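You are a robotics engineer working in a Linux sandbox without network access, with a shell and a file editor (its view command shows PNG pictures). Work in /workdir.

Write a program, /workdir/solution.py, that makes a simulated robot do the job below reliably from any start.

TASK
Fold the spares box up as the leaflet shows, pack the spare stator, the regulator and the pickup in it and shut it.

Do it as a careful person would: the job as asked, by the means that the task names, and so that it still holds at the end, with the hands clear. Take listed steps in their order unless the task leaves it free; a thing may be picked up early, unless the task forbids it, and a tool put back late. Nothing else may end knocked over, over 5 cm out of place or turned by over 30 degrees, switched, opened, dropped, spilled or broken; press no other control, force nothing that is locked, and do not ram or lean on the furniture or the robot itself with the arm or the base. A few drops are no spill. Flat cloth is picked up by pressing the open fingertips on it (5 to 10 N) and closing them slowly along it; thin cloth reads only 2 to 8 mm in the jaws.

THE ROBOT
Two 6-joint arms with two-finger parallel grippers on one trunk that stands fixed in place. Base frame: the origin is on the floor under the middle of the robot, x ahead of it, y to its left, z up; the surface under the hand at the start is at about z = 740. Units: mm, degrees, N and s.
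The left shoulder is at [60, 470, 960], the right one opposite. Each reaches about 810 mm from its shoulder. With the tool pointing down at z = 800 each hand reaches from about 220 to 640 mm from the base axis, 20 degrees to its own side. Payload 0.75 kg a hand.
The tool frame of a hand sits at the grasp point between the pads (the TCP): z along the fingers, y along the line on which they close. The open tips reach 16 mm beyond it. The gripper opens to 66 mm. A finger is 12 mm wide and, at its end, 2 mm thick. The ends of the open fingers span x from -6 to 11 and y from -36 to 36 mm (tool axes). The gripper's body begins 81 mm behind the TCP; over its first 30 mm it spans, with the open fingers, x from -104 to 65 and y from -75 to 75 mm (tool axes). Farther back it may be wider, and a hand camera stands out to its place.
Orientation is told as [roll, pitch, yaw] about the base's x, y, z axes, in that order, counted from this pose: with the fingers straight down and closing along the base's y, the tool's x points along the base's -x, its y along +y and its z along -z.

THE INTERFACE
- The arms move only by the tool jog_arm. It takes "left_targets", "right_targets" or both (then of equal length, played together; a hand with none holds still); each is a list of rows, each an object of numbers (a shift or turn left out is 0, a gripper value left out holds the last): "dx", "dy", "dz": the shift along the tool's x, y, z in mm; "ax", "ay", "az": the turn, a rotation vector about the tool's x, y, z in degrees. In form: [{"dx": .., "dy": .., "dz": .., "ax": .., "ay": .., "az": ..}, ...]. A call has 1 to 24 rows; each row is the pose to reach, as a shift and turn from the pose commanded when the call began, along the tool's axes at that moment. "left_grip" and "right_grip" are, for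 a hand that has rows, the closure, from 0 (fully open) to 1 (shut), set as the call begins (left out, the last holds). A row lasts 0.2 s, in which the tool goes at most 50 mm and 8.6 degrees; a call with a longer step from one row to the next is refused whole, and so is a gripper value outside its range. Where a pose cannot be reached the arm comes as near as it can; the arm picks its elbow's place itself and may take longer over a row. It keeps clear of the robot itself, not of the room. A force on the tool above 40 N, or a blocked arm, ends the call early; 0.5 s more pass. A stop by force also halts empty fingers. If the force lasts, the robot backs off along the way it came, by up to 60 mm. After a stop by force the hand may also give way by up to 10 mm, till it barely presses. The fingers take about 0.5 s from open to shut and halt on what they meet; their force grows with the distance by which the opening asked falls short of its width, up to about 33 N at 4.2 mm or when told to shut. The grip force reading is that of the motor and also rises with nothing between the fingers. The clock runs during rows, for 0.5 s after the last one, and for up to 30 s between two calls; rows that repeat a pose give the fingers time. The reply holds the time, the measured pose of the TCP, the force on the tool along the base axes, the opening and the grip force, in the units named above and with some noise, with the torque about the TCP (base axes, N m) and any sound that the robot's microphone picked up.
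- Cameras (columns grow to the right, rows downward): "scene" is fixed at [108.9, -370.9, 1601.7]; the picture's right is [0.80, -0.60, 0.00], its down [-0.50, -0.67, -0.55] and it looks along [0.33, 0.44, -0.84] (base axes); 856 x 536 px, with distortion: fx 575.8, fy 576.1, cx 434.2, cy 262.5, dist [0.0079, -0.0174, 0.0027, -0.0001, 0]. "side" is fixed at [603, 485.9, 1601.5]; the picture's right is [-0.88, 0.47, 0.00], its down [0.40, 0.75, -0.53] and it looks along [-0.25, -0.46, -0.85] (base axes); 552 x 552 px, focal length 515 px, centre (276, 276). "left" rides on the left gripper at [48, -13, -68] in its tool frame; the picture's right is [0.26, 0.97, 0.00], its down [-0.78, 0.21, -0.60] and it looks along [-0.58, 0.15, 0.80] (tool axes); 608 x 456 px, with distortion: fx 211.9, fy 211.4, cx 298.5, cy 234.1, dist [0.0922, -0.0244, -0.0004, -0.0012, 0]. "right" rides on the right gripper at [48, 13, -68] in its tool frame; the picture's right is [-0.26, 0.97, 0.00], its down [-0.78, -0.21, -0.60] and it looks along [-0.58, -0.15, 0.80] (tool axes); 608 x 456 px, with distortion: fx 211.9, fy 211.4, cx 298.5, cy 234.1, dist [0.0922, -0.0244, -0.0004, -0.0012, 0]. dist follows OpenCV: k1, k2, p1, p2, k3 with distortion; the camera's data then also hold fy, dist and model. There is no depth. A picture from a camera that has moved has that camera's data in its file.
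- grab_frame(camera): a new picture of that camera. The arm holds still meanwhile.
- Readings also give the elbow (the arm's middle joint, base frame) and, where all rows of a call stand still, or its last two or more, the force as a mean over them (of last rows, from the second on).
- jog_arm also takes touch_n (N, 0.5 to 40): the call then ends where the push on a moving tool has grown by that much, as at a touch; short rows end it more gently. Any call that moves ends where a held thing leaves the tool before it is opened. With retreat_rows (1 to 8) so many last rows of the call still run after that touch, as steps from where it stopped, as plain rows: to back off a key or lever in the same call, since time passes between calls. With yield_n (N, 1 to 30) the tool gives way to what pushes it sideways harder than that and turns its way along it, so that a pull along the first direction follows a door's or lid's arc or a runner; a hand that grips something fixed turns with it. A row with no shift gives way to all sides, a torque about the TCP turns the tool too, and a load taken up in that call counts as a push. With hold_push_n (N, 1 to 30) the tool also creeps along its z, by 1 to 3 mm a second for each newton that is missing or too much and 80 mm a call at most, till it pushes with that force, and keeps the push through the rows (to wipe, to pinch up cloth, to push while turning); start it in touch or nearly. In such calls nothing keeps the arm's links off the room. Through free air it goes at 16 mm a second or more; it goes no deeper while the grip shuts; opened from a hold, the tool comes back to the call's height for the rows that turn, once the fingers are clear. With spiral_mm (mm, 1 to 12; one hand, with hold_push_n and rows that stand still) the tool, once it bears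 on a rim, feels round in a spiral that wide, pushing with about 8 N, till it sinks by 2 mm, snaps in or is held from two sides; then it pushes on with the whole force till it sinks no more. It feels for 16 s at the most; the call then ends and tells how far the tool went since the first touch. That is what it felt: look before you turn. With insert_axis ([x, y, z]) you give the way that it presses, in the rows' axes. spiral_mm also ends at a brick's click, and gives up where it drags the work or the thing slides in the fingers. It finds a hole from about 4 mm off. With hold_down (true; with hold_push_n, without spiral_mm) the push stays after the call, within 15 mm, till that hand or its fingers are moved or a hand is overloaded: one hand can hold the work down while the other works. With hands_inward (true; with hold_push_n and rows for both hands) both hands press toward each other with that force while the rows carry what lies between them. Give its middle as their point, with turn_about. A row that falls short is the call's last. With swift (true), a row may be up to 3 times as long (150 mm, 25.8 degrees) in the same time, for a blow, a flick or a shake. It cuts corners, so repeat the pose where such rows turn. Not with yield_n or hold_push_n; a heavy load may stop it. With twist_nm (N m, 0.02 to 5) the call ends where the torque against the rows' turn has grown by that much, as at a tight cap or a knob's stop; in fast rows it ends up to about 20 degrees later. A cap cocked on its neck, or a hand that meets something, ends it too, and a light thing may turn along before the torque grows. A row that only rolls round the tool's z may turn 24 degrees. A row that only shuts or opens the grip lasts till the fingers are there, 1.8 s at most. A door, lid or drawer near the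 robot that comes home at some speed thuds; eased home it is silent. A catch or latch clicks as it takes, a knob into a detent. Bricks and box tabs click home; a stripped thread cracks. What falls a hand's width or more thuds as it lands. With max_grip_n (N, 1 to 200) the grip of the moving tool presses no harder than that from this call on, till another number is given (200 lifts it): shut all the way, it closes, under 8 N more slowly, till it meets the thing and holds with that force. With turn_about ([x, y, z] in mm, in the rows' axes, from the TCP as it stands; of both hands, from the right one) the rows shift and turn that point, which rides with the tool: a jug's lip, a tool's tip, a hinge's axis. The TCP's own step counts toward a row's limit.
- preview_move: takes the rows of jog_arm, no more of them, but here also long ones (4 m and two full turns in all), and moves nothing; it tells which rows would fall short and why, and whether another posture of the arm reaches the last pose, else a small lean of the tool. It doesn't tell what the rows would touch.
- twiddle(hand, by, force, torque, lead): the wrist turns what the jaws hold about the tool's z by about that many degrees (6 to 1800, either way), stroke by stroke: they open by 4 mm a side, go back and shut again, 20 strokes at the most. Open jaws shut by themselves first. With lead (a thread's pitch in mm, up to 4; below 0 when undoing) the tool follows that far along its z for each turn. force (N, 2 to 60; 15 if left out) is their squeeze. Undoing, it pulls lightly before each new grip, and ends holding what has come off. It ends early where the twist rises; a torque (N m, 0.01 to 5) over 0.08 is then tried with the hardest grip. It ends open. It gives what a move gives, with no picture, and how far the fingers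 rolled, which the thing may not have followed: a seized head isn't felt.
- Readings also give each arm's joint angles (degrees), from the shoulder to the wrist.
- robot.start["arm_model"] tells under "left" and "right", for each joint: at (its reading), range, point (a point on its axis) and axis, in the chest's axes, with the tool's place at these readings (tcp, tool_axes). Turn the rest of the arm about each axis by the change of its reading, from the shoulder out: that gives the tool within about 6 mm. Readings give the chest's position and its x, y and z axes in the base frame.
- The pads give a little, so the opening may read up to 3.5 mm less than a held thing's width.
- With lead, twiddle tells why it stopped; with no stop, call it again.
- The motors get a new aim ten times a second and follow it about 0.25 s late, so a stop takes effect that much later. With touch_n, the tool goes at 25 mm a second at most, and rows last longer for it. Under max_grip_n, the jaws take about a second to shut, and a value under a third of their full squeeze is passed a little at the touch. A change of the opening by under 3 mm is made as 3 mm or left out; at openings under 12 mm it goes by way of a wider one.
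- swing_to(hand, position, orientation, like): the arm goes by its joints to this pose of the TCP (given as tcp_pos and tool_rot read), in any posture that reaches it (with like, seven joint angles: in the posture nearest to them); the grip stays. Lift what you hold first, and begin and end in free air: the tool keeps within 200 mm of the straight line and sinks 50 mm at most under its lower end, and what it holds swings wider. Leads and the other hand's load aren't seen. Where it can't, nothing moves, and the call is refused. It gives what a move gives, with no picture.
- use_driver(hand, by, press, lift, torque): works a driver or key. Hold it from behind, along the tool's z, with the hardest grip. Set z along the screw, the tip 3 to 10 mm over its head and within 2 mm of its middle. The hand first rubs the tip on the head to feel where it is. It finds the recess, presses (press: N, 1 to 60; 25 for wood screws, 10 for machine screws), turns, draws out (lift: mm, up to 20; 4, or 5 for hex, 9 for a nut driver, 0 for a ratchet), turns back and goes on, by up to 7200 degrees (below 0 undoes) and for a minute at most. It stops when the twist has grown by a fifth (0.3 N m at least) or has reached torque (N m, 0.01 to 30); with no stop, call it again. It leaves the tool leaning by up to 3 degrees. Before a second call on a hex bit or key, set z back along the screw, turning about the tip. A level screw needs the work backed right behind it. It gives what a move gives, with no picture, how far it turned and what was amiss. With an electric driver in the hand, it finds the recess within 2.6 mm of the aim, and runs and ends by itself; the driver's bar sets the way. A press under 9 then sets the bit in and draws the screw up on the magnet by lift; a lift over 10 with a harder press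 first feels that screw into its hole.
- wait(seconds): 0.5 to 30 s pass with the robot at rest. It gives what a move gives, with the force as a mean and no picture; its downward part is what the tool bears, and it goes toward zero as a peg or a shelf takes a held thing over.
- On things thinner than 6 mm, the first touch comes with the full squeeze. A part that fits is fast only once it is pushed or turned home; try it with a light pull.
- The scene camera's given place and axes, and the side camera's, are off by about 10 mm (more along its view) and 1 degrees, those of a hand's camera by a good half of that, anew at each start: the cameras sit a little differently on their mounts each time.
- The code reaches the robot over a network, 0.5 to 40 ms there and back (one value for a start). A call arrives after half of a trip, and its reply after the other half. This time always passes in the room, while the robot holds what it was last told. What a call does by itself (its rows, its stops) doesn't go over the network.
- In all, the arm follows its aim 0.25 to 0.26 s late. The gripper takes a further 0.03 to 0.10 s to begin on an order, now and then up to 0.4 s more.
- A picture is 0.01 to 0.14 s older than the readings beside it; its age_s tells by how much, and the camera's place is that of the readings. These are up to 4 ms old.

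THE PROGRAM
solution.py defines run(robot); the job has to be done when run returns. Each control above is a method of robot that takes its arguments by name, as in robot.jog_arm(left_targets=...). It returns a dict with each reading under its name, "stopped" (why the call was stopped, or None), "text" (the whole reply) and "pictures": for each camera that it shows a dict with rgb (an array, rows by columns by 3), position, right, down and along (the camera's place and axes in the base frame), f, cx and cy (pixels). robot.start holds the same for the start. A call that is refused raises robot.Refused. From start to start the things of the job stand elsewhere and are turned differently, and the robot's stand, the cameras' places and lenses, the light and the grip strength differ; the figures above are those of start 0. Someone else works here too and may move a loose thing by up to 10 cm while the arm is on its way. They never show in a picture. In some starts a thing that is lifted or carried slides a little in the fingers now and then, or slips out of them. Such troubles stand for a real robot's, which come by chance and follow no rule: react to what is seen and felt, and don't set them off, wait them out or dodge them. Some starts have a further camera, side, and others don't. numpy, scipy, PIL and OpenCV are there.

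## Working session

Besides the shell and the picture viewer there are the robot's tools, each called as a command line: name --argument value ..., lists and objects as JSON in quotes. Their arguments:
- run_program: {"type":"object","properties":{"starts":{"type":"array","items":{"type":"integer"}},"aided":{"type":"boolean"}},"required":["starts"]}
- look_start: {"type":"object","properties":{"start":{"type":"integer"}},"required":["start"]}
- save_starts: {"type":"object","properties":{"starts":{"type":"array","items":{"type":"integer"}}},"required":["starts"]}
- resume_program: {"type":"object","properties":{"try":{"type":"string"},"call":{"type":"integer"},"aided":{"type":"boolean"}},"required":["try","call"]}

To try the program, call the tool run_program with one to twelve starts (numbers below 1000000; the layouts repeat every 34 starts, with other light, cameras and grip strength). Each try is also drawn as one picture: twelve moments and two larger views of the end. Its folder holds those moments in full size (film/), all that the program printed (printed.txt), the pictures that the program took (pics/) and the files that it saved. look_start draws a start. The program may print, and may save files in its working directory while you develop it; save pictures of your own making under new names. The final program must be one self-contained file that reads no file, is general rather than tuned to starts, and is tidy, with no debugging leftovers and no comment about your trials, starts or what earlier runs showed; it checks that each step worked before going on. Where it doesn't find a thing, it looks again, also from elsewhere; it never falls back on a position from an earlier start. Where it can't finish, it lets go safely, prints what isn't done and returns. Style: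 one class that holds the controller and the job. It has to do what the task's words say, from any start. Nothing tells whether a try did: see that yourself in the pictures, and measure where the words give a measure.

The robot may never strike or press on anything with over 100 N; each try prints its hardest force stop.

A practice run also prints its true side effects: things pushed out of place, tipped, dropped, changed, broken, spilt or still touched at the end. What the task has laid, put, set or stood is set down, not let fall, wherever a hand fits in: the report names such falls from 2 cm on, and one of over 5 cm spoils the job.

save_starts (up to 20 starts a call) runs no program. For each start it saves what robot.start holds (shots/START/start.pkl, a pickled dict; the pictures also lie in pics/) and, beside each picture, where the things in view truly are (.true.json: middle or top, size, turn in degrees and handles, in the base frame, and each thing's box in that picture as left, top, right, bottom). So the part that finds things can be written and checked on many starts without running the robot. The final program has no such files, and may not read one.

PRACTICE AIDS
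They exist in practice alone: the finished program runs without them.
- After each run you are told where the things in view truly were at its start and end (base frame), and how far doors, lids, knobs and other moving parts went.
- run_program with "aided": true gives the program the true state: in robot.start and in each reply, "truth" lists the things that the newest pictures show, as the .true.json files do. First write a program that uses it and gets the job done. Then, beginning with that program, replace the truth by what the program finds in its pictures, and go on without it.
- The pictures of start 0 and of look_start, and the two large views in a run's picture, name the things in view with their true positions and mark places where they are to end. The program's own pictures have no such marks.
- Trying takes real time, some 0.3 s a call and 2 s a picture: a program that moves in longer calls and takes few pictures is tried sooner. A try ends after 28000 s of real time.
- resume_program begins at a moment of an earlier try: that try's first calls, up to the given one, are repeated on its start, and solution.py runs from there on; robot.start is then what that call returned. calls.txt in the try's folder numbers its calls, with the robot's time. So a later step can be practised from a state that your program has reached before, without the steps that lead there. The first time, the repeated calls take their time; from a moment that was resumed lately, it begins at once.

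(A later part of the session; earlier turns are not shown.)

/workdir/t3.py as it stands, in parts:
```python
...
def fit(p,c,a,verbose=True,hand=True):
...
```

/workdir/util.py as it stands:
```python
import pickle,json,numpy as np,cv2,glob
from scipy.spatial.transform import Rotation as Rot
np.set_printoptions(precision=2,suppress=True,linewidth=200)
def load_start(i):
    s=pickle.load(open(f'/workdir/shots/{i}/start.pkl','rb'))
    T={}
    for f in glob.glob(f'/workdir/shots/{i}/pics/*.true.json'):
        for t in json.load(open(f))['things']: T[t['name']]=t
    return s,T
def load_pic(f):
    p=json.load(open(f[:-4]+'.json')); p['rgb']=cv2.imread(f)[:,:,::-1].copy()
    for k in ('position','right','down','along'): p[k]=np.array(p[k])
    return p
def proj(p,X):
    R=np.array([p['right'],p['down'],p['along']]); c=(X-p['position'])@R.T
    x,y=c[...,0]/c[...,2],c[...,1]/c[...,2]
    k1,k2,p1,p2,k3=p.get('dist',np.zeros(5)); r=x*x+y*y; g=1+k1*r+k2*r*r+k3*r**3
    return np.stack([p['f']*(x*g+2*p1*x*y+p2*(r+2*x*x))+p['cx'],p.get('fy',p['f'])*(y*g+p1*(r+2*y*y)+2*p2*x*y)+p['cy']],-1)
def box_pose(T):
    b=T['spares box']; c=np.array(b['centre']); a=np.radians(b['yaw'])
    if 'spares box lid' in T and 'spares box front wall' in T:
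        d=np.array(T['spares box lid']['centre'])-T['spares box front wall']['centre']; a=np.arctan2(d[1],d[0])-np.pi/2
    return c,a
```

run_program --starts '[31,27,5]' --aided true

```text
start 31: the program ran to its end; ended at 104 s after 86 calls; force stops 0; side effects: none; picture: runs/004_start31/film.png
truly, at the start (base frame, mm): spares box middle [402.0, 1.0, 741.0], turned -8.0 degrees; spare stator middle [501.0, -254.0, 753.0], turned 130.0 degrees; spares box inside top [402.0, 3.0, 743.0], turned -8.0 degrees; regulator middle [375.0, -245.0, 751.0], turned -80.0 degrees; pickup middle [308.0, -364.0, 750.0], turned -131.0 degrees; spares box left side middle [281.0, 18.0, 741.0], turned to 0.0 degrees (shut 90.0, open 0.0); spares box left front ear middle [266.0, -83.0, 741.0], turned to -0.0 degrees (shut 90.0, open 0.0); spares box left back ear middle [295.0, 119.0, 741.0], turned to 0.0 degrees (shut 90.0, open 0.0); spares box front wall middle [387.0, -100.0, 741.0], turned to -0.0 degrees (shut 90.0, open 0.0); spares box wall top middle [383.0, -129.0, 741.0], turned to -0.0 degrees (shut 90.0, open 0.0); spares box back wall middle [416.0, 102.0, 741.0], turned to -0.0 degrees (shut 90.0, open 0.0); spares box inner wall middle [379.0, -157.0, 741.0], turned to -0.0 degrees (shut 90.0, open 0.0); spares box left lid wing middle [320.0, 217.0, 741.0], turned to 0.0 degrees (shut 90.0, open 0.0); spares box right side middle [523.0, -16.0, 741.0], turned to 0.0 degrees (shut 90.0, open 0.0); spares box lid middle [430.0, 198.0, 741.0], turned to 0.0 degrees (shut 90.0, open 0.0); spares box right front ear middle [508.0, -118.0, 741.0], turned to -0.0 degrees (shut 90.0, open 0.0)
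truly, at the end (base frame, mm): spares box middle [402.0, 1.0, 741.0], turned -8.0 degrees; spare stator middle [501.0, -254.0, 753.0], turned 130.0 degrees; spares box inside top [402.0, 3.0, 743.0], turned -8.0 degrees; regulator middle [375.0, -245.0, 751.0], turned -80.0 degrees; pickup middle [308.0, -364.0, 750.0], turned -131.0 degrees; spares box left front ear middle [266.0, -83.0, 741.0], turned to -0.0 degrees (shut 90.0, open 0.0); spares box front wall middle [387.0, -100.0, 741.0], turned to -0.0 degrees (shut 90.0, open 0.0); spares box wall top middle [383.0, -129.0, 741.0], turned to -0.0 degrees (shut 90.0, open 0.0); spares box inner wall middle [379.0, -157.0, 741.0], turned to -0.0 degrees (shut 90.0, open 0.0); spares box left side middle [281.0, 18.0, 741.0], turned to 0.0 degrees (shut 90.0, open 0.0); spares box lid flap middle [443.0, 290.0, 741.0], turned to 0.0 degrees (shut 90.0, open 0.0); spares box left lid wing middle [320.0, 217.0, 741.0], turned to 0.0 degrees (shut 90.0, open 0.0); spares box right front ear middle [508.0, -118.0, 741.0], turned to -0.0 degrees (shut 90.0, open 0.0); spares box left back ear middle [295.0, 119.0, 741.0], turned to 0.0 degrees (shut 90.0, open 0.0); spares box lid middle [430.0, 198.0, 741.0], turned to 0.0 degrees (shut 90.0, open 0.0); spares box back wall middle [416.0, 102.0, 741.0], turned to -0.0 degrees (shut 90.0, open 0.0)
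truly, parts that move: spares box left side turns from 90 (shut) to 0 (open) degrees: 0 at the start, 0 to 0 on the way, 0 at the end; spares box left front ear turns from 90 (shut) to 0 (open) degrees: -0 at the start, -0 to -0 on the way, -0 at the end; spares box left back ear turns from 90 (shut) to 0 (open) degrees: 0 at the start, 0 to 0 on the way, 0 at the end; spares box front wall turns from 90 (shut) to 0 (open) degrees: -0 at the start, -0 to -0 on the way, -0 at the end; spares box wall top turns from 90 (shut) to 0 (open) degrees: -0 at the start, -0 to -0 on the way, -0 at the end; spares box back wall turns from 90 (shut) to 0 (open) degrees: -0 at the start, -0 to -0 on the way, -0 at the end; spares box inner wall turns from 90 (shut) to 0 (open) degrees: -0 at the start, -0 to -0 on the way, -0 at the end; spares box left lid wing turns from 90 (shut) to 0 (open) degrees: 0 at the start, 0 to 0 on the way, 0 at the end
02 5.0e-01 8.4e+02] -> [330.2, -1.1, 841.9] [-0.1, -30.5, -89.2] [-2.9, 1.5, 0.9] None 24.6 []
GO left [400.  100.5 830. ] -> [406.7, 100.6, 829.8] [25.1, -0.4, -89.6] [1.1, -0.7, 0.2] None 27.4 []
GO left [400.  120.5 830. ] -> [395.5, 111.7, 822.3] [21.4, 26.0, 168.0] [0.2, -1.7, -2.1] None 31.7 []
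GO left [420.  140.5 850. ] -> [393.4, 113.0, 822.8] [18.4, 25.1, 163.0] [-0.4, -0.2, -2.4] None 33.4 []
GO left [330.  150.5 830. ] -> [393.3, 114.6, 823.1] [17.2, 24.8, 161.2] [-0.4, 0.1, -1.7] None 35.1 []
GO left [330.  180.5 860. ] -> [333.1, 176.1, 864.4] [0.9, -35.7, -91.4] [1.5, -1.7, -1.2] None 39.8 []
GO left [350.   50.5 830. ] -> [352.9, 56.2, 834.8] [-40.1, -0.1, 0.8] [-2.0, 2.2, 1.5] None 43.9 []
GO left [350.  100.5 830. ] -> [351.1, 99.1, 829.4] [24.8, -0.1, 0.2] [-3.2, 3.6, 0.8] None 47.4 []
GO left [300.  100.5 950. ] -> [300.2, 98.7, 943.5] [0.8, 0.0, 0.3] [2.2, -3.2, 0.2] None 50.0 []
GO left [ 350.  330. 1000.] -> [350.5, 328.3, 1001.3] [-0.9, 0.1, -0.3] [2.5, -1.2, -0.2] None 53.1 []
GO right [330.  -59.5 900. ] -> [331.3, -62.5, 900.9] [-0.5, -0.4, 0.2] [-1.9, -4.3, -1.0] None 55.4 []
GO right [330.  -59.5 900. ] -> [331.7, -59.2, 899.9] [0.2, -0.1, -60.0] [-1.2, -2.2, -0.3] None 58.7 []
GO right [330.  -59.5 880. ] -> [331.6, -58.2, 882.7] [-0.1, -0.3, 59.3] [0.3, 0.0, 0.4] None 63.4 []
GO right [300.  -29.5 840. ] -> [299.4, -32.8, 828.6] [19.0, 0.6, 0.8] [2.5, 3.5, -1.8] None 66.7 []
GO right [3.3e+02 5.0e-01 8.4e+02] -> [324.1, 2.5, 849.2] [0.5, 30.4, -89.2] [-1.8, -3.5, 0.9] None 70.8 []
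GO right [3.3e+02 5.0e-01 8.4e+02] -> [329.8, 1.7, 840.0] [0.4, -30.1, 89.1] [-1.5, -0.9, 1.0] None 77.2 []
GO right [400.  -99.5 830. ] -> [404.6, -101.5, 828.9] [-24.8, 0.1, 89.5] [1.3, 0.7, 0.6] None 80.0 []
GO right [ 400.  -119.5  830. ] -> [395.4, -109.6, 822.2] [-21.0, 26.6, -167.6] [0.8, 0.8, -2.1] None 84.3 []
GO right [ 420.  -139.5  850. ] -> [394.5, -111.1, 823.7] [-18.1, 25.8, -162.4] [-1.1, 0.4, -3.0] None 86.0 []
GO right [ 330.  -149.5  830. ] -> [392.3, -111.5, 823.5] [-17.4, 25.0, -160.9] [-1.1, -0.2, -1.8] None 87.7 []
GO right [ 330.  -179.5  860. ] -> [333.2, -175.8, 864.3] [-1.1, -35.7, 91.5] [2.1, 2.2, -2.8] None 92.4 []
GO right [350.  -49.5 830. ] -> [353.2, -55.0, 833.6] [40.0, 0.0, -0.9] [-1.7, -2.7, 1.0] None 96.5 []
GO right [350.  -99.5 830. ] -> [351.6, -98.2, 831.3] [-24.7, -0.1, -0.2] [-2.1, -5.1, 1.4] None 100.0 []
GO right [300.  -99.5 950. ] -> [301.6, -99.0, 943.1] [-1.2, 0.0, -0.3] [3.0, 3.6, 0.1] None 102.5 []

start 27: the program ran to its end; ended at 104 s after 86 calls; force stops 0; side effects: none; picture: runs/004_start27/film.png
truly, at the start (base frame, mm): spares box middle [385.0, 11.0, 741.0], turned 21.0 degrees; spare stator middle [524.0, -324.0, 753.0], turned -143.0 degrees; spares box inside top [384.0, 13.0, 743.0], turned 21.0 degrees; regulator middle [374.0, -292.0, 751.0], turned 101.0 degrees; pickup middle [486.0, -209.0, 750.0], turned 10.0 degrees; spares box back wall middle [349.0, 107.0, 741.0], turned to -0.0 degrees (shut 90.0, open 0.0); spares box left side middle [270.0, -31.0, 741.0], turned to 0.0 degrees (shut 90.0, open 0.0); spares box front wall middle [421.0, -84.0, 741.0], turned to -0.0 degrees (shut 90.0, open 0.0); spares box left back ear middle [235.0, 64.0, 741.0],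 turned to 0.0 degrees (shut 90.0, open 0.0); spares box right side middle [499.0, 54.0, 741.0], turned to 0.0 degrees (shut 90.0, open 0.0); spares box wall top middle [431.0, -111.0, 741.0], turned to -0.0 degrees (shut 90.0, open 0.0); spares box left front ear middle [306.0, -127.0, 741.0], turned to -0.0 degrees (shut 90.0, open 0.0); spares box right back ear middle [463.0, 150.0, 741.0], turned to 0.0 degrees (shut 90.0, open 0.0); spares box inner wall middle [441.0, -138.0, 741.0], turned to -0.0 degrees (shut 90.0, open 0.0); spares box lid middle [315.0, 198.0, 741.0], turned to 0.0 degrees (shut 90.0, open 0.0); spares box right front ear middle [535.0, -42.0, 741.0], turned to -0.0 degrees (shut 90.0, open 0.0)
truly, at the end (base frame, mm): spares box middle [385.0, 11.0, 741.0], turned 21.0 degrees; spare stator middle [524.0, -324.0, 753.0], turned -143.0 degrees; spares box inside top [384.0, 13.0, 743.0], turned 21.0 degrees; regulator middle [374.0, -292.0, 751.0], turned 101.0 degrees; pickup middle [486.0, -209.0, 750.0], turned 10.0 degrees; spares box left front ear middle [306.0, -127.0, 741.0], turned to -0.0 degrees (shut 90.0, open 0.0); spares box left side middle [270.0, -31.0, 741.0], turned to 0.0 degrees (shut 90.0, open 0.0); spares box front wall middle [421.0, -84.0, 741.0], turned to -0.0 degrees (shut 90.0, open 0.0); spares box wall top middle [431.0, -111.0, 741.0], turned to -0.0 degrees (shut 90.0, open 0.0); spares box inner wall middle [441.0, -138.0, 741.0], turned to -0.0 degrees (shut 90.0, open 0.0); spares box left back ear middle [235.0, 64.0, 741.0], turned to 0.0 degrees (shut 90.0, open 0.0); spares box lid flap middle [282.0, 285.0, 741.0], turned to 0.0 degrees (shut 90.0, open 0.0); spares box right lid wing middle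 [418.0, 240.0, 741.0], turned to 0.0 degrees (shut 90.0, open 0.0); spares box back wall middle [349.0, 107.0, 741.0], turned to -0.0 degrees (shut 90.0, open 0.0); spares box lid middle [315.0, 198.0, 741.0], turned to 0.0 degrees (shut 90.0, open 0.0); spares box right front ear middle [535.0, -42.0, 741.0], turned to -0.0 degrees (shut 90.0, open 0.0)
truly, parts that move: spares box back wall turns from 90 (shut) to 0 (open) degrees: -0 at the start, -0 to -0 on the way, -0 at the end; spares box left side turns from 90 (shut) to 0 (open) degrees: 0 at the start, 0 to 0 on the way, 0 at the end; spares box front wall turns from 90 (shut) to 0 (open) degrees: -0 at the start, -0 to -0 on the way, -0 at the end; spares box left back ear turns from 90 (shut) to 0 (open) degrees: 0 at the start, 0 to 0 on the way, 0 at the end; spares box right side turns from 90 (shut) to 0 (open) degrees: 0 at the start, 0 to 0 on the way, 0 at the end; spares box wall top turns from 90 (shut) to 0 (open) degrees: -0 at the start, -0 to -0 on the way, -0 at the end; spares box left front ear turns from 90 (shut) to 0 (open) degrees: -0 at the start, -0 to -0 on the way, -0 at the end; spares box right back ear turns from 90 (shut) to 0 (open) degrees: 0 at the start, 0 to 0 on the way, 0 at the end
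0 []
GO left [330.    5.5 840. ] -> [330.6, 6.9, 840.7] [-0.5, -29.9, -88.7] [-2.4, 2.9, 1.2] None 24.3 []
GO left [400.  105.5 830. ] -> [405.3, 105.0, 828.9] [24.9, -0.4, -90.1] [1.9, -2.1, 0.2] None 27.1 []
GO left [400.  125.5 830. ] -> [394.6, 115.3, 822.3] [21.2, 26.0, 168.4] [-0.2, -0.8, -0.3] None 31.4 []
GO left [420.  145.5 850. ] -> [393.5, 116.9, 823.4] [18.4, 25.2, 163.6] [0.2, -1.0, -1.3] None 33.3 []
GO left [330.  155.5 830. ] -> [391.5, 118.1, 823.0] [17.5, 24.4, 162.0] [-0.1, 0.9, -2.6] None 35.0 []
GO left [330.  185.5 860. ] -> [334.6, 181.4, 865.7] [1.5, -35.6, -91.7] [2.5, -2.8, -1.5] None 39.7 []
GO left [350.   55.5 830. ] -> [352.7, 60.4, 833.3] [-40.2, -0.3, 0.4] [-1.8, 2.4, 0.7] None 43.9 []
GO left [350.  105.5 830. ] -> [350.7, 104.6, 829.3] [24.9, 0.7, 0.4] [-3.5, 5.4, 0.3] None 47.4 []
GO left [300.  105.5 950. ] -> [300.3, 105.1, 944.4] [0.8, -0.2, 0.5] [2.6, -3.7, 0.6] None 49.9 []
GO left [ 350.  330. 1000.] -> [350.1, 326.5, 1001.9] [-1.0, 0.1, -0.5] [3.6, -1.7, 0.6] None 52.8 []
GO right [330.  -54.5 900. ] -> [332.9, -57.2, 899.4] [-0.4, -0.3, 0.1] [-2.5, -4.4, 0.1] None 55.1 []
GO right [330.  -54.5 900. ] -> [333.2, -54.2, 899.1] [-0.1, -0.5, -60.2] [-1.5, -3.1, 0.5] None 58.5 []
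GO right [330.  -54.5 880. ] -> [331.7, -53.1, 884.9] [-0.2, -0.6, 58.9] [1.0, 1.1, 1.4] None 63.5 []
GO right [300.  -24.5 840. ] -> [298.3, -28.0, 828.3] [18.9, 0.9, 1.1] [3.7, 3.4, -1.7] None 66.8 []
GO right [330.    5.5 840. ] -> [324.1, 6.6, 848.2] [0.3, 30.4, -89.5] [-2.3, -3.8, 0.3] None 70.9 []
GO right [330.    5.5 840. ] -> [330.1, 6.7, 839.9] [0.4, -30.0, 89.3] [-2.1, -3.4, 0.5] None 77.2 []
GO right [400.  -94.5 830. ] -> [405.4, -95.0, 829.0] [-24.9, -0.2, 89.8] [1.7, 2.3, -0.9] None 80.0 []
GO right [ 400.  -114.5  830. ] -> [394.8, -104.5, 823.8] [-21.3, 26.5, -167.3] [-0.3, 1.7, -2.3] None 84.3 []
GO right [ 420.  -134.5  850. ] -> [393.7, -106.4, 823.9] [-19.4, 25.5, -164.1] [-1.6, 1.2, -1.5] None 86.0 []
GO right [ 330.  -144.5  830. ] -> [391.9, -106.5, 824.7] [-18.4, 24.7, -162.2] [-1.0, 0.6, -2.0] None 87.8 []
GO right [ 330.  -174.5  860. ] -> [335.2, -171.0, 863.6] [-1.6, -35.5, 92.2] [2.5, 2.4, -1.9] None 92.5 []
GO right [350.  -44.5 830. ] -> [351.8, -50.1, 834.1] [39.9, -0.4, -0.3] [-2.5, -3.5, 0.9] None 96.6 []
GO right [350.  -94.5 830. ] -> [350.7, -92.9, 829.8] [-24.6, 0.0, -0.4] [-2.7, -5.2, 0.1] None 100.1 []
GO right [300.  -94.5 950. ] -> [299.3, -92.6, 943.0] [-1.2, 0.1, 0.1] [1.5, 4.0, 0.5] None 102.7 []

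start 5: the program ran to its end; ended at 107 s after 86 calls; force stops 0; side effects: none; picture: runs/004_start5/film.png
truly, at the start (base frame, mm): spares box middle [319.0, 71.0, 741.0], turned 8.0 degrees; spare stator middle [540.0, -284.0, 753.0], turned 108.0 degrees; spares box inside top [318.0, 73.0, 743.0], turned 8.0 degrees; regulator middle [420.0, -217.0, 751.0], turned -24.0 degrees; pickup middle [379.0, -342.0, 750.0], turned 74.0 degrees; spares box inner wall middle [340.0, -87.0, 741.0], turned to -0.0 degrees (shut 90.0, open 0.0); spares box front wall middle [332.0, -31.0, 741.0], turned to -0.0 degrees (shut 90.0, open 0.0); spares box wall top middle [336.0, -59.0, 741.0], turned to -0.0 degrees (shut 90.0, open 0.0); spares box left front ear middle [211.0, -47.0, 741.0], turned to -0.0 degrees (shut 90.0, open 0.0); spares box left side middle [198.0, 55.0, 741.0], turned to -0.0 degrees (shut 90.0, open 0.0); spares box back wall middle [305.0, 172.0, 741.0], turned to -0.0 degrees (shut 90.0, open 0.0); spares box right front ear middle [453.0, -15.0, 741.0], turned to -0.0 degrees (shut 90.0, open 0.0); spares box right side middle [440.0, 87.0, 741.0], turned to 0.0 degrees (shut 90.0, open 0.0); spares box left back ear middle [184.0, 156.0, 741.0], turned to 0.0 degrees (shut 90.0, open 0.0); spares box right back ear middle [426.0, 188.0, 741.0], turned to 0.0 degrees (shut 90.0, open 0.0); spares box lid middle [292.0, 268.0, 741.0], turned to 0.0 degrees (shut 90.0, open 0.0)
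truly, at the end (base frame, mm): spares box middle [319.0, 71.0, 741.0], turned 8.0 degrees; spare stator middle [540.0, -284.0, 753.0], turned 108.0 degrees; spares box inside top [318.0, 73.0, 743.0], turned 8.0 degrees; regulator middle [420.0, -217.0, 751.0], turned -24.0 degrees; pickup middle [379.0, -342.0, 750.0], turned 74.0 degrees; spares box wall top middle [336.0, -59.0, 741.0], turned to -0.0 degrees (shut 90.0, open 0.0); spares box inner wall middle [340.0, -87.0, 741.0], turned to -0.0 degrees (shut 90.0, open 0.0); spares box front wall middle [332.0, -31.0, 741.0], turned to -0.0 degrees (shut 90.0, open 0.0); spares box left front ear middle [211.0, -47.0, 741.0], turned to -0.0 degrees (shut 90.0, open 0.0); spares box right front ear middle [453.0, -15.0, 741.0], turned to -0.0 degrees (shut 90.0, open 0.0); spares box left side middle [198.0, 55.0, 741.0], turned to -0.0 degrees (shut 90.0, open 0.0); spares box right lid wing middle [402.0, 286.0, 741.0], turned to 0.0 degrees (shut 90.0, open 0.0); spares box lid flap middle [280.0, 360.0, 741.0], turned to 0.0 degrees (shut 90.0, open 0.0); spares box lid middle [292.0, 268.0, 741.0], turned to 0.0 degrees (shut 90.0, open 0.0); spares box right side middle [440.0, 87.0, 741.0], turned to 0.0 degrees (shut 90.0, open 0.0); spares box right back ear middle [426.0, 188.0, 741.0], turned to 0.0 degrees (shut 90.0, open 0.0)
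truly, parts that move: spares box inner wall turns from 90 (shut) to 0 (open) degrees: -0 at the start, -0 to -0 on the way, -0 at the end; spares box front wall turns from 90 (shut) to 0 (open) degrees: -0 at the start, -0 to -0 on the way, -0 at the end; spares box wall top turns from 90 (shut) to 0 (open) degrees: -0 at the start, -0 to -0 on the way, -0 at the end; spares box left front ear turns from 90 (shut) to 0 (open) degrees: -0 at the start, -0 to -0 on the way, -0 at the end; spares box left side turns from 90 (shut) to 0 (open) degrees: -0 at the start, -0 to -0 on the way, -0 at the end; spares box back wall turns from 90 (shut) to 0 (open) degrees: -0 at the start, -0 to -0 on the way, -0 at the end; spares box right front ear turns from 90 (shut) to 0 (open) degrees: -0 at the start, -0 to -0 on the way, -0 at the end; spares box right side turns from 90 (shut) to 0 (open) degrees: 0 at the start, 0 to 0 on the way, 0 at the end
ne 18.9 []
GO left [330.   35.5 840. ] -> [329.5, 32.8, 840.9] [-0.1, -30.5, -89.9] [-2.2, 1.8, 0.9] None 25.4 []
GO left [400.  135.5 830. ] -> [403.7, 137.4, 828.9] [25.0, 0.0, -89.4] [0.1, -0.2, 0.7] None 28.2 []
GO left [400.  155.5 830. ] -> [397.1, 143.0, 825.1] [23.3, 25.3, 175.9] [1.4, -1.8, -1.9] None 32.4 []
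GO left [420.  175.5 850. ] -> [395.7, 146.4, 825.1] [18.6, 24.4, 167.5] [-0.2, 0.0, -3.6] None 34.4 []
GO left [330.  185.5 830. ] -> [393.6, 146.7, 825.5] [18.0, 23.6, 166.0] [-0.7, -0.5, -1.9] None 36.2 []
GO left [330.  215.5 860. ] -> [334.2, 213.2, 865.0] [1.4, -35.4, -91.8] [3.0, -1.7, -2.0] None 41.0 []
GO left [350.   85.5 830. ] -> [353.1, 89.7, 832.7] [-40.2, -0.3, 0.8] [-1.8, 2.2, 0.6] None 45.2 []
GO left [350.  135.5 830. ] -> [350.3, 136.0, 830.5] [25.1, 0.4, 0.2] [-3.3, 4.2, 1.0] None 48.8 []
GO left [300.  135.5 950. ] -> [299.3, 131.6, 944.5] [0.9, 0.2, 0.0] [3.0, -3.6, 0.0] None 51.4 []
GO left [ 350.  330. 1000.] -> [350.2, 328.3, 998.6] [-0.8, 0.1, -0.2] [3.1, -1.3, 0.7] None 54.5 []
GO right [330.  -24.5 900. ] -> [330.6, -27.1, 901.2] [-0.4, -0.3, 0.2] [-1.9, -4.4, -0.4] None 57.0 []
GO right [330.  -24.5 900. ] -> [331.2, -24.7, 900.0] [0.3, -0.2, -59.8] [-1.6, -3.2, -0.2] None 60.4 []
GO right [330.  -24.5 880. ] -> [331.8, -20.7, 884.7] [0.0, -0.7, 59.7] [0.3, 0.8, 0.9] None 65.4 []
GO right [300.    5.5 840. ] -> [300.2, 0.9, 827.0] [18.6, 0.4, 0.5] [3.0, 3.7, -1.5] None 68.8 []
GO right [330.   35.5 840. ] -> [324.0, 36.5, 849.3] [0.2, 30.5, -89.0] [-2.2, -3.0, 0.3] None 73.0 []
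GO right [330.   35.5 840. ] -> [331.3, 37.4, 841.6] [0.3, -30.0, 88.7] [-1.1, -1.6, 0.7] None 79.4 []
GO right [400.  -64.5 830. ] -> [406.2, -63.7, 828.1] [-25.2, -0.3, 89.8] [1.6, 0.8, 0.2] None 82.2 []
GO right [400.  -84.5 830. ] -> [393.2, -79.0, 821.9] [-18.7, 26.9, -159.9] [-0.1, 0.0, -1.4] None 86.8 []
GO right [ 420.  -104.5  850. ] -> [392.9, -77.7, 824.5] [-16.9, 26.4, -156.2] [-0.2, 0.3, -1.5] None 88.7 []
GO right [ 330.  -114.5  830. ] -> [392.5, -78.6, 825.7] [-15.8, 25.9, -154.6] [-0.6, -0.3, -1.8] None 90.5 []
GO right [ 330.  -144.5  860. ] -> [331.5, -140.9, 862.6] [-0.6, -35.2, 91.0] [3.3, 2.7, -2.1] None 95.5 []
GO right [350.  -14.5 830. ] -> [353.5, -19.4, 835.4] [40.3, -0.6, -0.7] [-1.9, -2.5, 2.0] None 99.7 []
GO right [350.  -64.5 830. ] -> [351.6, -61.9, 829.6] [-25.0, 0.6, -0.6] [-3.3, -5.6, 0.7] None 103.3 []
GO right [300.  -64.5 950. ] -> [302.7, -66.3, 943.0] [-0.9, -0.1, 0.1] [2.8, 4.1, -0.7] None 105.9 []
```

```bash
cd /workdir && cat > t5.py <<'E'
from t3 import *
import sys,os
R0=np.diag([-1.,1,-1])
def RPY(r): return Rot.from_euler('xyz',r,degrees=True).as_matrix()@R0
J=[0,1,3,4,5,6]
def fk(m,q):
    R=np.eye(3); t=np.zeros(3); ax=[];pt=[]
    for j in J:
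        a=np.array(m['axis'][j]); a/=np.linalg.norm(a); p=np.array(m['point'][j])
        ax.append(R@a); pt.append(R@p+t+[0,0,960])
        Q=Rot.from_rotvec(a*np.radians(q[j]-m['at'][j])).as_matrix()
        t=t+R@(p-Q@p); R=R@Q
    return R@m['tcp']+t+[0,0,960],R@np.array(m['tool_axes']).T,np.array(ax),np.array(pt)
if __name__=='__main__':
  out={}
  for i in (31,27,5):
    s,log=pickle.load(open(f'runs/004_start{i}/cal.pkl','rb')); _,T=load_start(i); c,a=box_pose(T)
    for h,r,p in log:
        x,q,ok,res,sc=fit(p,c,a)
        x2,q,ok,res,sc=fit(q,c,a)
        tp=np.array(r[h+'_tcp_pos']); R=RPY(r[h+'_tool_rot'])
        P,RR,ax,pt=fk(s['arm_model'][h],r[h+'_joint angles'])
        dR=np.array([q['right'],q['down'],q['along']]).T@np.array([p['right'],p['down'],p['along']])
        w=Rot.from_matrix(dR).as_rotvec(degrees=True); dt=q['position']+dR@(tp-p['position'])-tp
        if i==31: print(i,h,np.array(r[h+'_joint angles'])[J].round(0),'fk',(P-tp).round(1),'dt',dt.round(1),'w',w.round(1),ok.sum(),np.median(np.abs(res)).round(2))
        if ok.sum()>110 and np.median(np.abs(res))<.3 and np.abs(w).max()<9: out.setdefault((i,h),[]).append((tp,R,ax,pt,dt,w,np.array(r[h+'_contact_force']),np.array(r[h+'_torque']),np.array(r[h+'_joint angles'])[J]))
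  pickle.dump(out,open('calfit.pkl','wb'))
E
python3 t5.py
cat > t6.py <<'E'
from util import *
out=pickle.load(open('calfit.pkl','rb'))
for name in ('tool','joints','joints+tool','joints+tool+sag'):
  print(name)
  for k,D in out.items():
    A=[];b=[]
    for tp,R,ax,pt,dt,w,F,Tq,q in D:
        Jm=np.vstack([np.cross(ax,tp-pt).T*np.pi/180,ax.T])
        tt=np.vstack([R,np.zeros((3,3))]); tr=np.vstack([np.zeros((3,3)),R])
        com=tp-R[:,2]*110
        tau=np.array([np.cross(com-pt[j],[0,0,-10])@ax[j]/1000 for j in range(6)])
        cols={'tool':[tt,tr],'joints':[Jm,tt],'joints+tool':[Jm[:,:5],tt,tr],'joints+tool+sag':[Jm[:,:5],tt,tr,(Jm*tau)[:,[1,2,3,4]]]}[name]
        W=np.array([1,1,1,3,3,3])[:,None]
        A.append(np.hstack(cols)*W); b.append(np.r_[dt,w]*W[:,0])
    A=np.vstack(A); b=np.concatenate(b); x=np.linalg.solve(A.T@A+.02*np.eye(A.shape[1]),A.T@b); r=(A@x-b).reshape(-1,6)/W.T
    print(' ',k,len(D),x.round(1),'rms',np.sqrt((r**2).mean(0)))
E
python3 t6.py
```

```text
31 left [57. 32. 76.  0. 73. 56.] fk [0.  0.2 0.5] dt [ 3.4  0.9 -4.4] w [-1.2 -0.2  1.4] 218 0.09
31 left [ 57.  30.  77.   0.  72. 116.] fk [-0.2 -0.2  0.2] dt [-0.1  4.5 -3.4] w [-0.8  0.1  1.5] 183 0.13
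31 left [57. 31. 78.  0. 70. -3.] fk [ 0.1 -0.5  0.3] dt [ 2.6 -4.6 -3.9] w [-1.5  0.1  1.6] 185 0.07
31 left [56. 30. 96. 16. 40. 45.] fk [-0.2 -0.1  0.4] dt [ 5.8  0.2 -4. ] w [-1.2 -0.   1.9] 237 0.08
31 left [ 54.  31.  93.  31.  35. 121.] fk [-0.2  0.2 -0.3] dt [ 0.6  4.9 -5.2] w [-1.1  0.8  2.2] 116 0.1
31 left [ 54.  32.  92.  32.  34. -58.] fk [ 0.4 -0.2  0.5] dt [ 3.4 -5.9  0.7] w [-1.5  0.5  2. ] 122 0.07
31 left [ 55.  32.  94. -30.  43. -15.] fk [-0.   0.2  0.5] dt [ 2.1 -5.6 -3.6] w [-1.7  0.3  1.6] 159 0.05
31 left [  45.   24.  113.   26.   11. -176.] fk [ 0.1 -0.4  0.5] dt [-0.6 -0.8 -4.1] w [-0.9  0.6  1.9] 151 0.06
31 left [  45.   24.  111.   21.   15. -175.] fk [0.2 0.1 0.1] dt [-1.7 -0.3 -4.9] w [-1.1  0.6  1.9] 147 0.06
31 left [  45.   24.  111.   19.   16. -175.] fk [ 0.3 -0.2 -0. ] dt [-1.4 -0.2 -4.6] w [-1.   0.6  1.9] 146 0.07
31 left [  33.   11.  125.   56.   36. -102.] fk [ 0.  -0.3  0.4] dt [ 4.9 -4.4  1.2] w [-1.   0.4  2.1] 211 0.08
31 left [ 44.  28. 106.  64.  30.  -7.] fk [-0.4 -0.4 -0. ] dt [ 7.7 -1.4 -3. ] w [-0.5  0.   2.6] 134 0.05
31 left [ 57.  47.  64. -13.  90.  60.] fk [ 0.1 -0.4  0.5] dt [ 3.5  3.3 -4.9] w [-1.1 -0.4  1.2] 168 0.1
31 left [57. 19. 86. -0. 75. 58.] fk [-0.1  0.   0.2] dt [ 2.7  1.2 -4.1] w [-1.2 -0.2  1.4] 259 0.06
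31 right [57. 30. 77. -1. 73. 56.] fk [-0.1  0.2  0.2] dt [ 10.3   4.4 -14.6] w [-1.9 -2.4  2. ] 136 0.11
31 right [ 57.  31.  76.  -0.  73. 117.] fk [ 0.1 -0.2 -0.5] dt [  9.3  -2.5 -14.7] w [-2.2 -2.4  2. ] 130 0.13
31 right [57. 32. 77. -0. 70. -3.] fk [-0.2  0.4  0.1] dt [  3.2   7.1 -16.2] w [-1.6 -2.5  2.3] 233 0.1
31 right [57. 30. 96. 17. 40. 44.] fk [-0.6  0.2  0.1] dt [  5.1   7.6 -16.5] w [-1.6 -2.7  2.8] 242 0.14
31 right [ 55.  31.  92.  31.  35. 122.] fk [0.4 0.1 0.3] dt [ -0.3   4.2 -20.5] w [-2.6 -2.6  2.9] 133 0.1
31 right [ 54.  32.  92.  31.  34. -58.] fk [0.2 0.1 0. ] dt [ -5.3  12.  -14.1] w [-1.5 -2.2  3. ] 182 0.06
31 right [ 55.  32.  94. -30.  44. -15.] fk [ 0.  -0.1  0.1] dt [  4.2  11.3 -12.4] w [-1.8 -1.9  3.1] 232 0.07
31 right [  45.   24.  112.   23.   11. -174.] fk [ 0.5 -0.2  0.3] dt [ -4.1   6.4 -17.4] w [-2.1 -1.6  3.2] 155 0.11
31 right [  45.   24.  111.   20.   15. -175.] fk [-0.1 -0.4 -0.4] dt [ -4.    5.  -17.7] w [-2.2 -1.6  3.2] 141 0.12
31 right [  45.   24.  111.   19.   16. -175.] fk [0.4 0.2 0.3] dt [ -3.9   4.7 -17.7] w [-2.2 -1.6  3.2] 136 0.11
31 right [  33.   11.  125.   56.   36. -102.] fk [-0.1  0.  -0.3] dt [ -7.8  12.  -12.5] w [-1.7 -1.3  3.3] 312 0.09
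31 right [ 44.  28. 106.  63.  30.  -7.] fk [-0.  -0.3 -0.2] dt [  1.2  11.4 -14.8] w [-1.8 -2.1  3. ] 200 0.11
31 right [ 57.  48.  64. -13.  90.  60.] fk [-0.4  0.2 -0.3] dt [  8.6  -2.7 -13.7] w [-1.7 -3.   3.1] 97 0.08
31 right [57. 20. 86. -1. 76. 58.] fk [0.2 0.1 0.2] dt [  9.3   3.9 -14.8] w [-1.9 -2.8  2.1] 160 0.11
tool
  (31, 'left') 14 [-4.5  1.   3.6  0.4 -0.3 -1.9] rms [2.   1.05 0.88 0.89 0.52 0.46]
  (31, 'right') 13 [-7.2  2.1 16.4  0.5 -0.8 -3.2] rms [3.52 2.34 2.29 1.59 1.4  0.76]
  (27, 'left') 13 [ 9.8  3.  -1.8 -1.1 -0.9  1.7] rms [5.06 4.76 2.03 1.27 2.22 0.7 ]
  (27, 'right') 14 [ 1.2  1.6  3.4 -0.3  0.4 -0.8] rms [1.49 1.51 1.38 0.77 1.05 0.34]
  (5, 'left') 12 [-2.1 -3.9 -0.6  0.4 -0.6 -0.6] rms [3.41 5.24 1.57 1.14 2.32 0.72]
  (5, 'right') 12 [ 0.5 -9.4 -1.   0.7  1.   3. ] rms [3.08 4.97 1.73 1.05 1.31 0.33]
joints
  (31, 'left') 14 [-0.3 -0.6  0.7  1.  -0.9  1.  -5.   1.5  5.8] rms [0.72 0.95 0.71 0.3  0.37 0.15]
  (31, 'right') 13 [ 1.   0.9 -0.6 -3.3 -0.1 -0.1 -5.9  3.  10.9] rms [0.74 0.64 0.47 0.35 0.23 0.18]
  (27, 'left') 13 [ 1.6 -0.   0.1 -3.5 -0.9  1.9 10.4  3.2 -3. ] rms [1.61 0.57 0.71 0.34 0.33 0.28]
  (27, 'right') 14 [-0.4 -0.1 -0.3  1.6  0.9 -2.1  0.5  1.4  5.5] rms [0.64 0.89 0.44 0.22 0.16 0.17]
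  (5, 'left') 12 [ 1.4 -0.9  1.4 -1.4 -3.1  2.7 -3.3 -2.4  0.1] rms [1.45 0.66 1.05 0.23 0.29 0.16]
  (5, 'right') 12 [-0.9  1.1 -1.1  0.8  1.8  1.7  1.1 -8.5 -5.3] rms [0.89 0.64 0.69 0.62 0.75 0.22]
joints+tool
  (31, 'left') 14 [-0.3 -0.6  0.7  1.1 -0.8 -5.   1.6  5.6 -0.  -0.4 -0.9] rms [0.64 0.96 0.66 0.21 0.15 0.14]
  (31, 'right') 13 [ 1.   0.9 -0.7 -3.3 -0.1 -5.9  3.  10.8 -0.1 -0.3 -0.2] rms [0.74 0.64 0.47 0.22 0.23 0.17]
  (27, 'left') 13 [ 1.6 -0.   0.1 -3.3 -0.9 10.3  3.3 -2.9 -0.4 -0.1 -1.8] rms [1.52 0.54 0.67 0.28 0.29 0.26]
  (27, 'right') 14 [-0.4 -0.1 -0.4  1.5  1.   0.5  1.4  5.4 -0.1  0.  -2.1] rms [0.64 0.89 0.43 0.22 0.16 0.16]
  (5, 'left') 12 [ 1.3 -0.9  1.4 -1.3 -3.1 -3.4 -2.4  0.   0.  -0.2 -2.6] rms [1.42 0.65 1.04 0.17 0.26 0.16]
  (5, 'right') 12 [-0.9  1.  -1.   0.8  1.7  1.  -8.6 -4.7  0.7  0.6  1.7] rms [0.93 0.68 0.66 0.22 0.25 0.19]
joints+tool+sag
  (31, 'left') 14 [-0.3 -0.7  0.2  1.1 -0.9 -5.1  1.5  5.6  0.  -0.4 -0.9  0.   0.2  0.1 -0. ] rms [0.56 0.9  0.68 0.23 0.15 0.14]
  (31, 'right') 13 [ 1.   0.6  0.  -3.2 -0.1 -5.9  2.9 10.9 -0.1 -0.3 -0.2  0.1 -0.2  0.  -0.1] rms [0.73 0.6  0.47 0.22 0.23 0.17]
  (27, 'left') 13 [ 1.6 -0.8  0.4 -3.4 -0.9 10.2  3.2 -2.9 -0.3 -0.1 -1.9  0.2 -0.1  0.1 -0.2] rms [1.49 0.53 0.61 0.27 0.27 0.26]
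  (27, 'right') 14 [-0.4  0.7 -1.4  1.5  1.   0.4  1.5  5.4 -0.1  0.  -2.1 -0.2  0.4  0.3 -0. ] rms [0.58 0.77 0.27 0.25 0.18 0.14]
  (5, 'left') 12 [ 1.4 -1.6  1.5 -1.3 -3.1 -3.6 -2.4  0.1  0.  -0.3 -2.7  0.2 -0.   1.  -0.3] rms [1.16 0.67 0.99 0.21 0.26 0.2 ]
  (5, 'right') 12 [-0.9  1.5 -1.8  0.8  1.7  1.  -8.5 -5.2  0.7  0.6  1.6 -0.1  0.3 -0.6 -0.1] rms [0.89 0.67 0.68 0.24 0.25 0.16]
```

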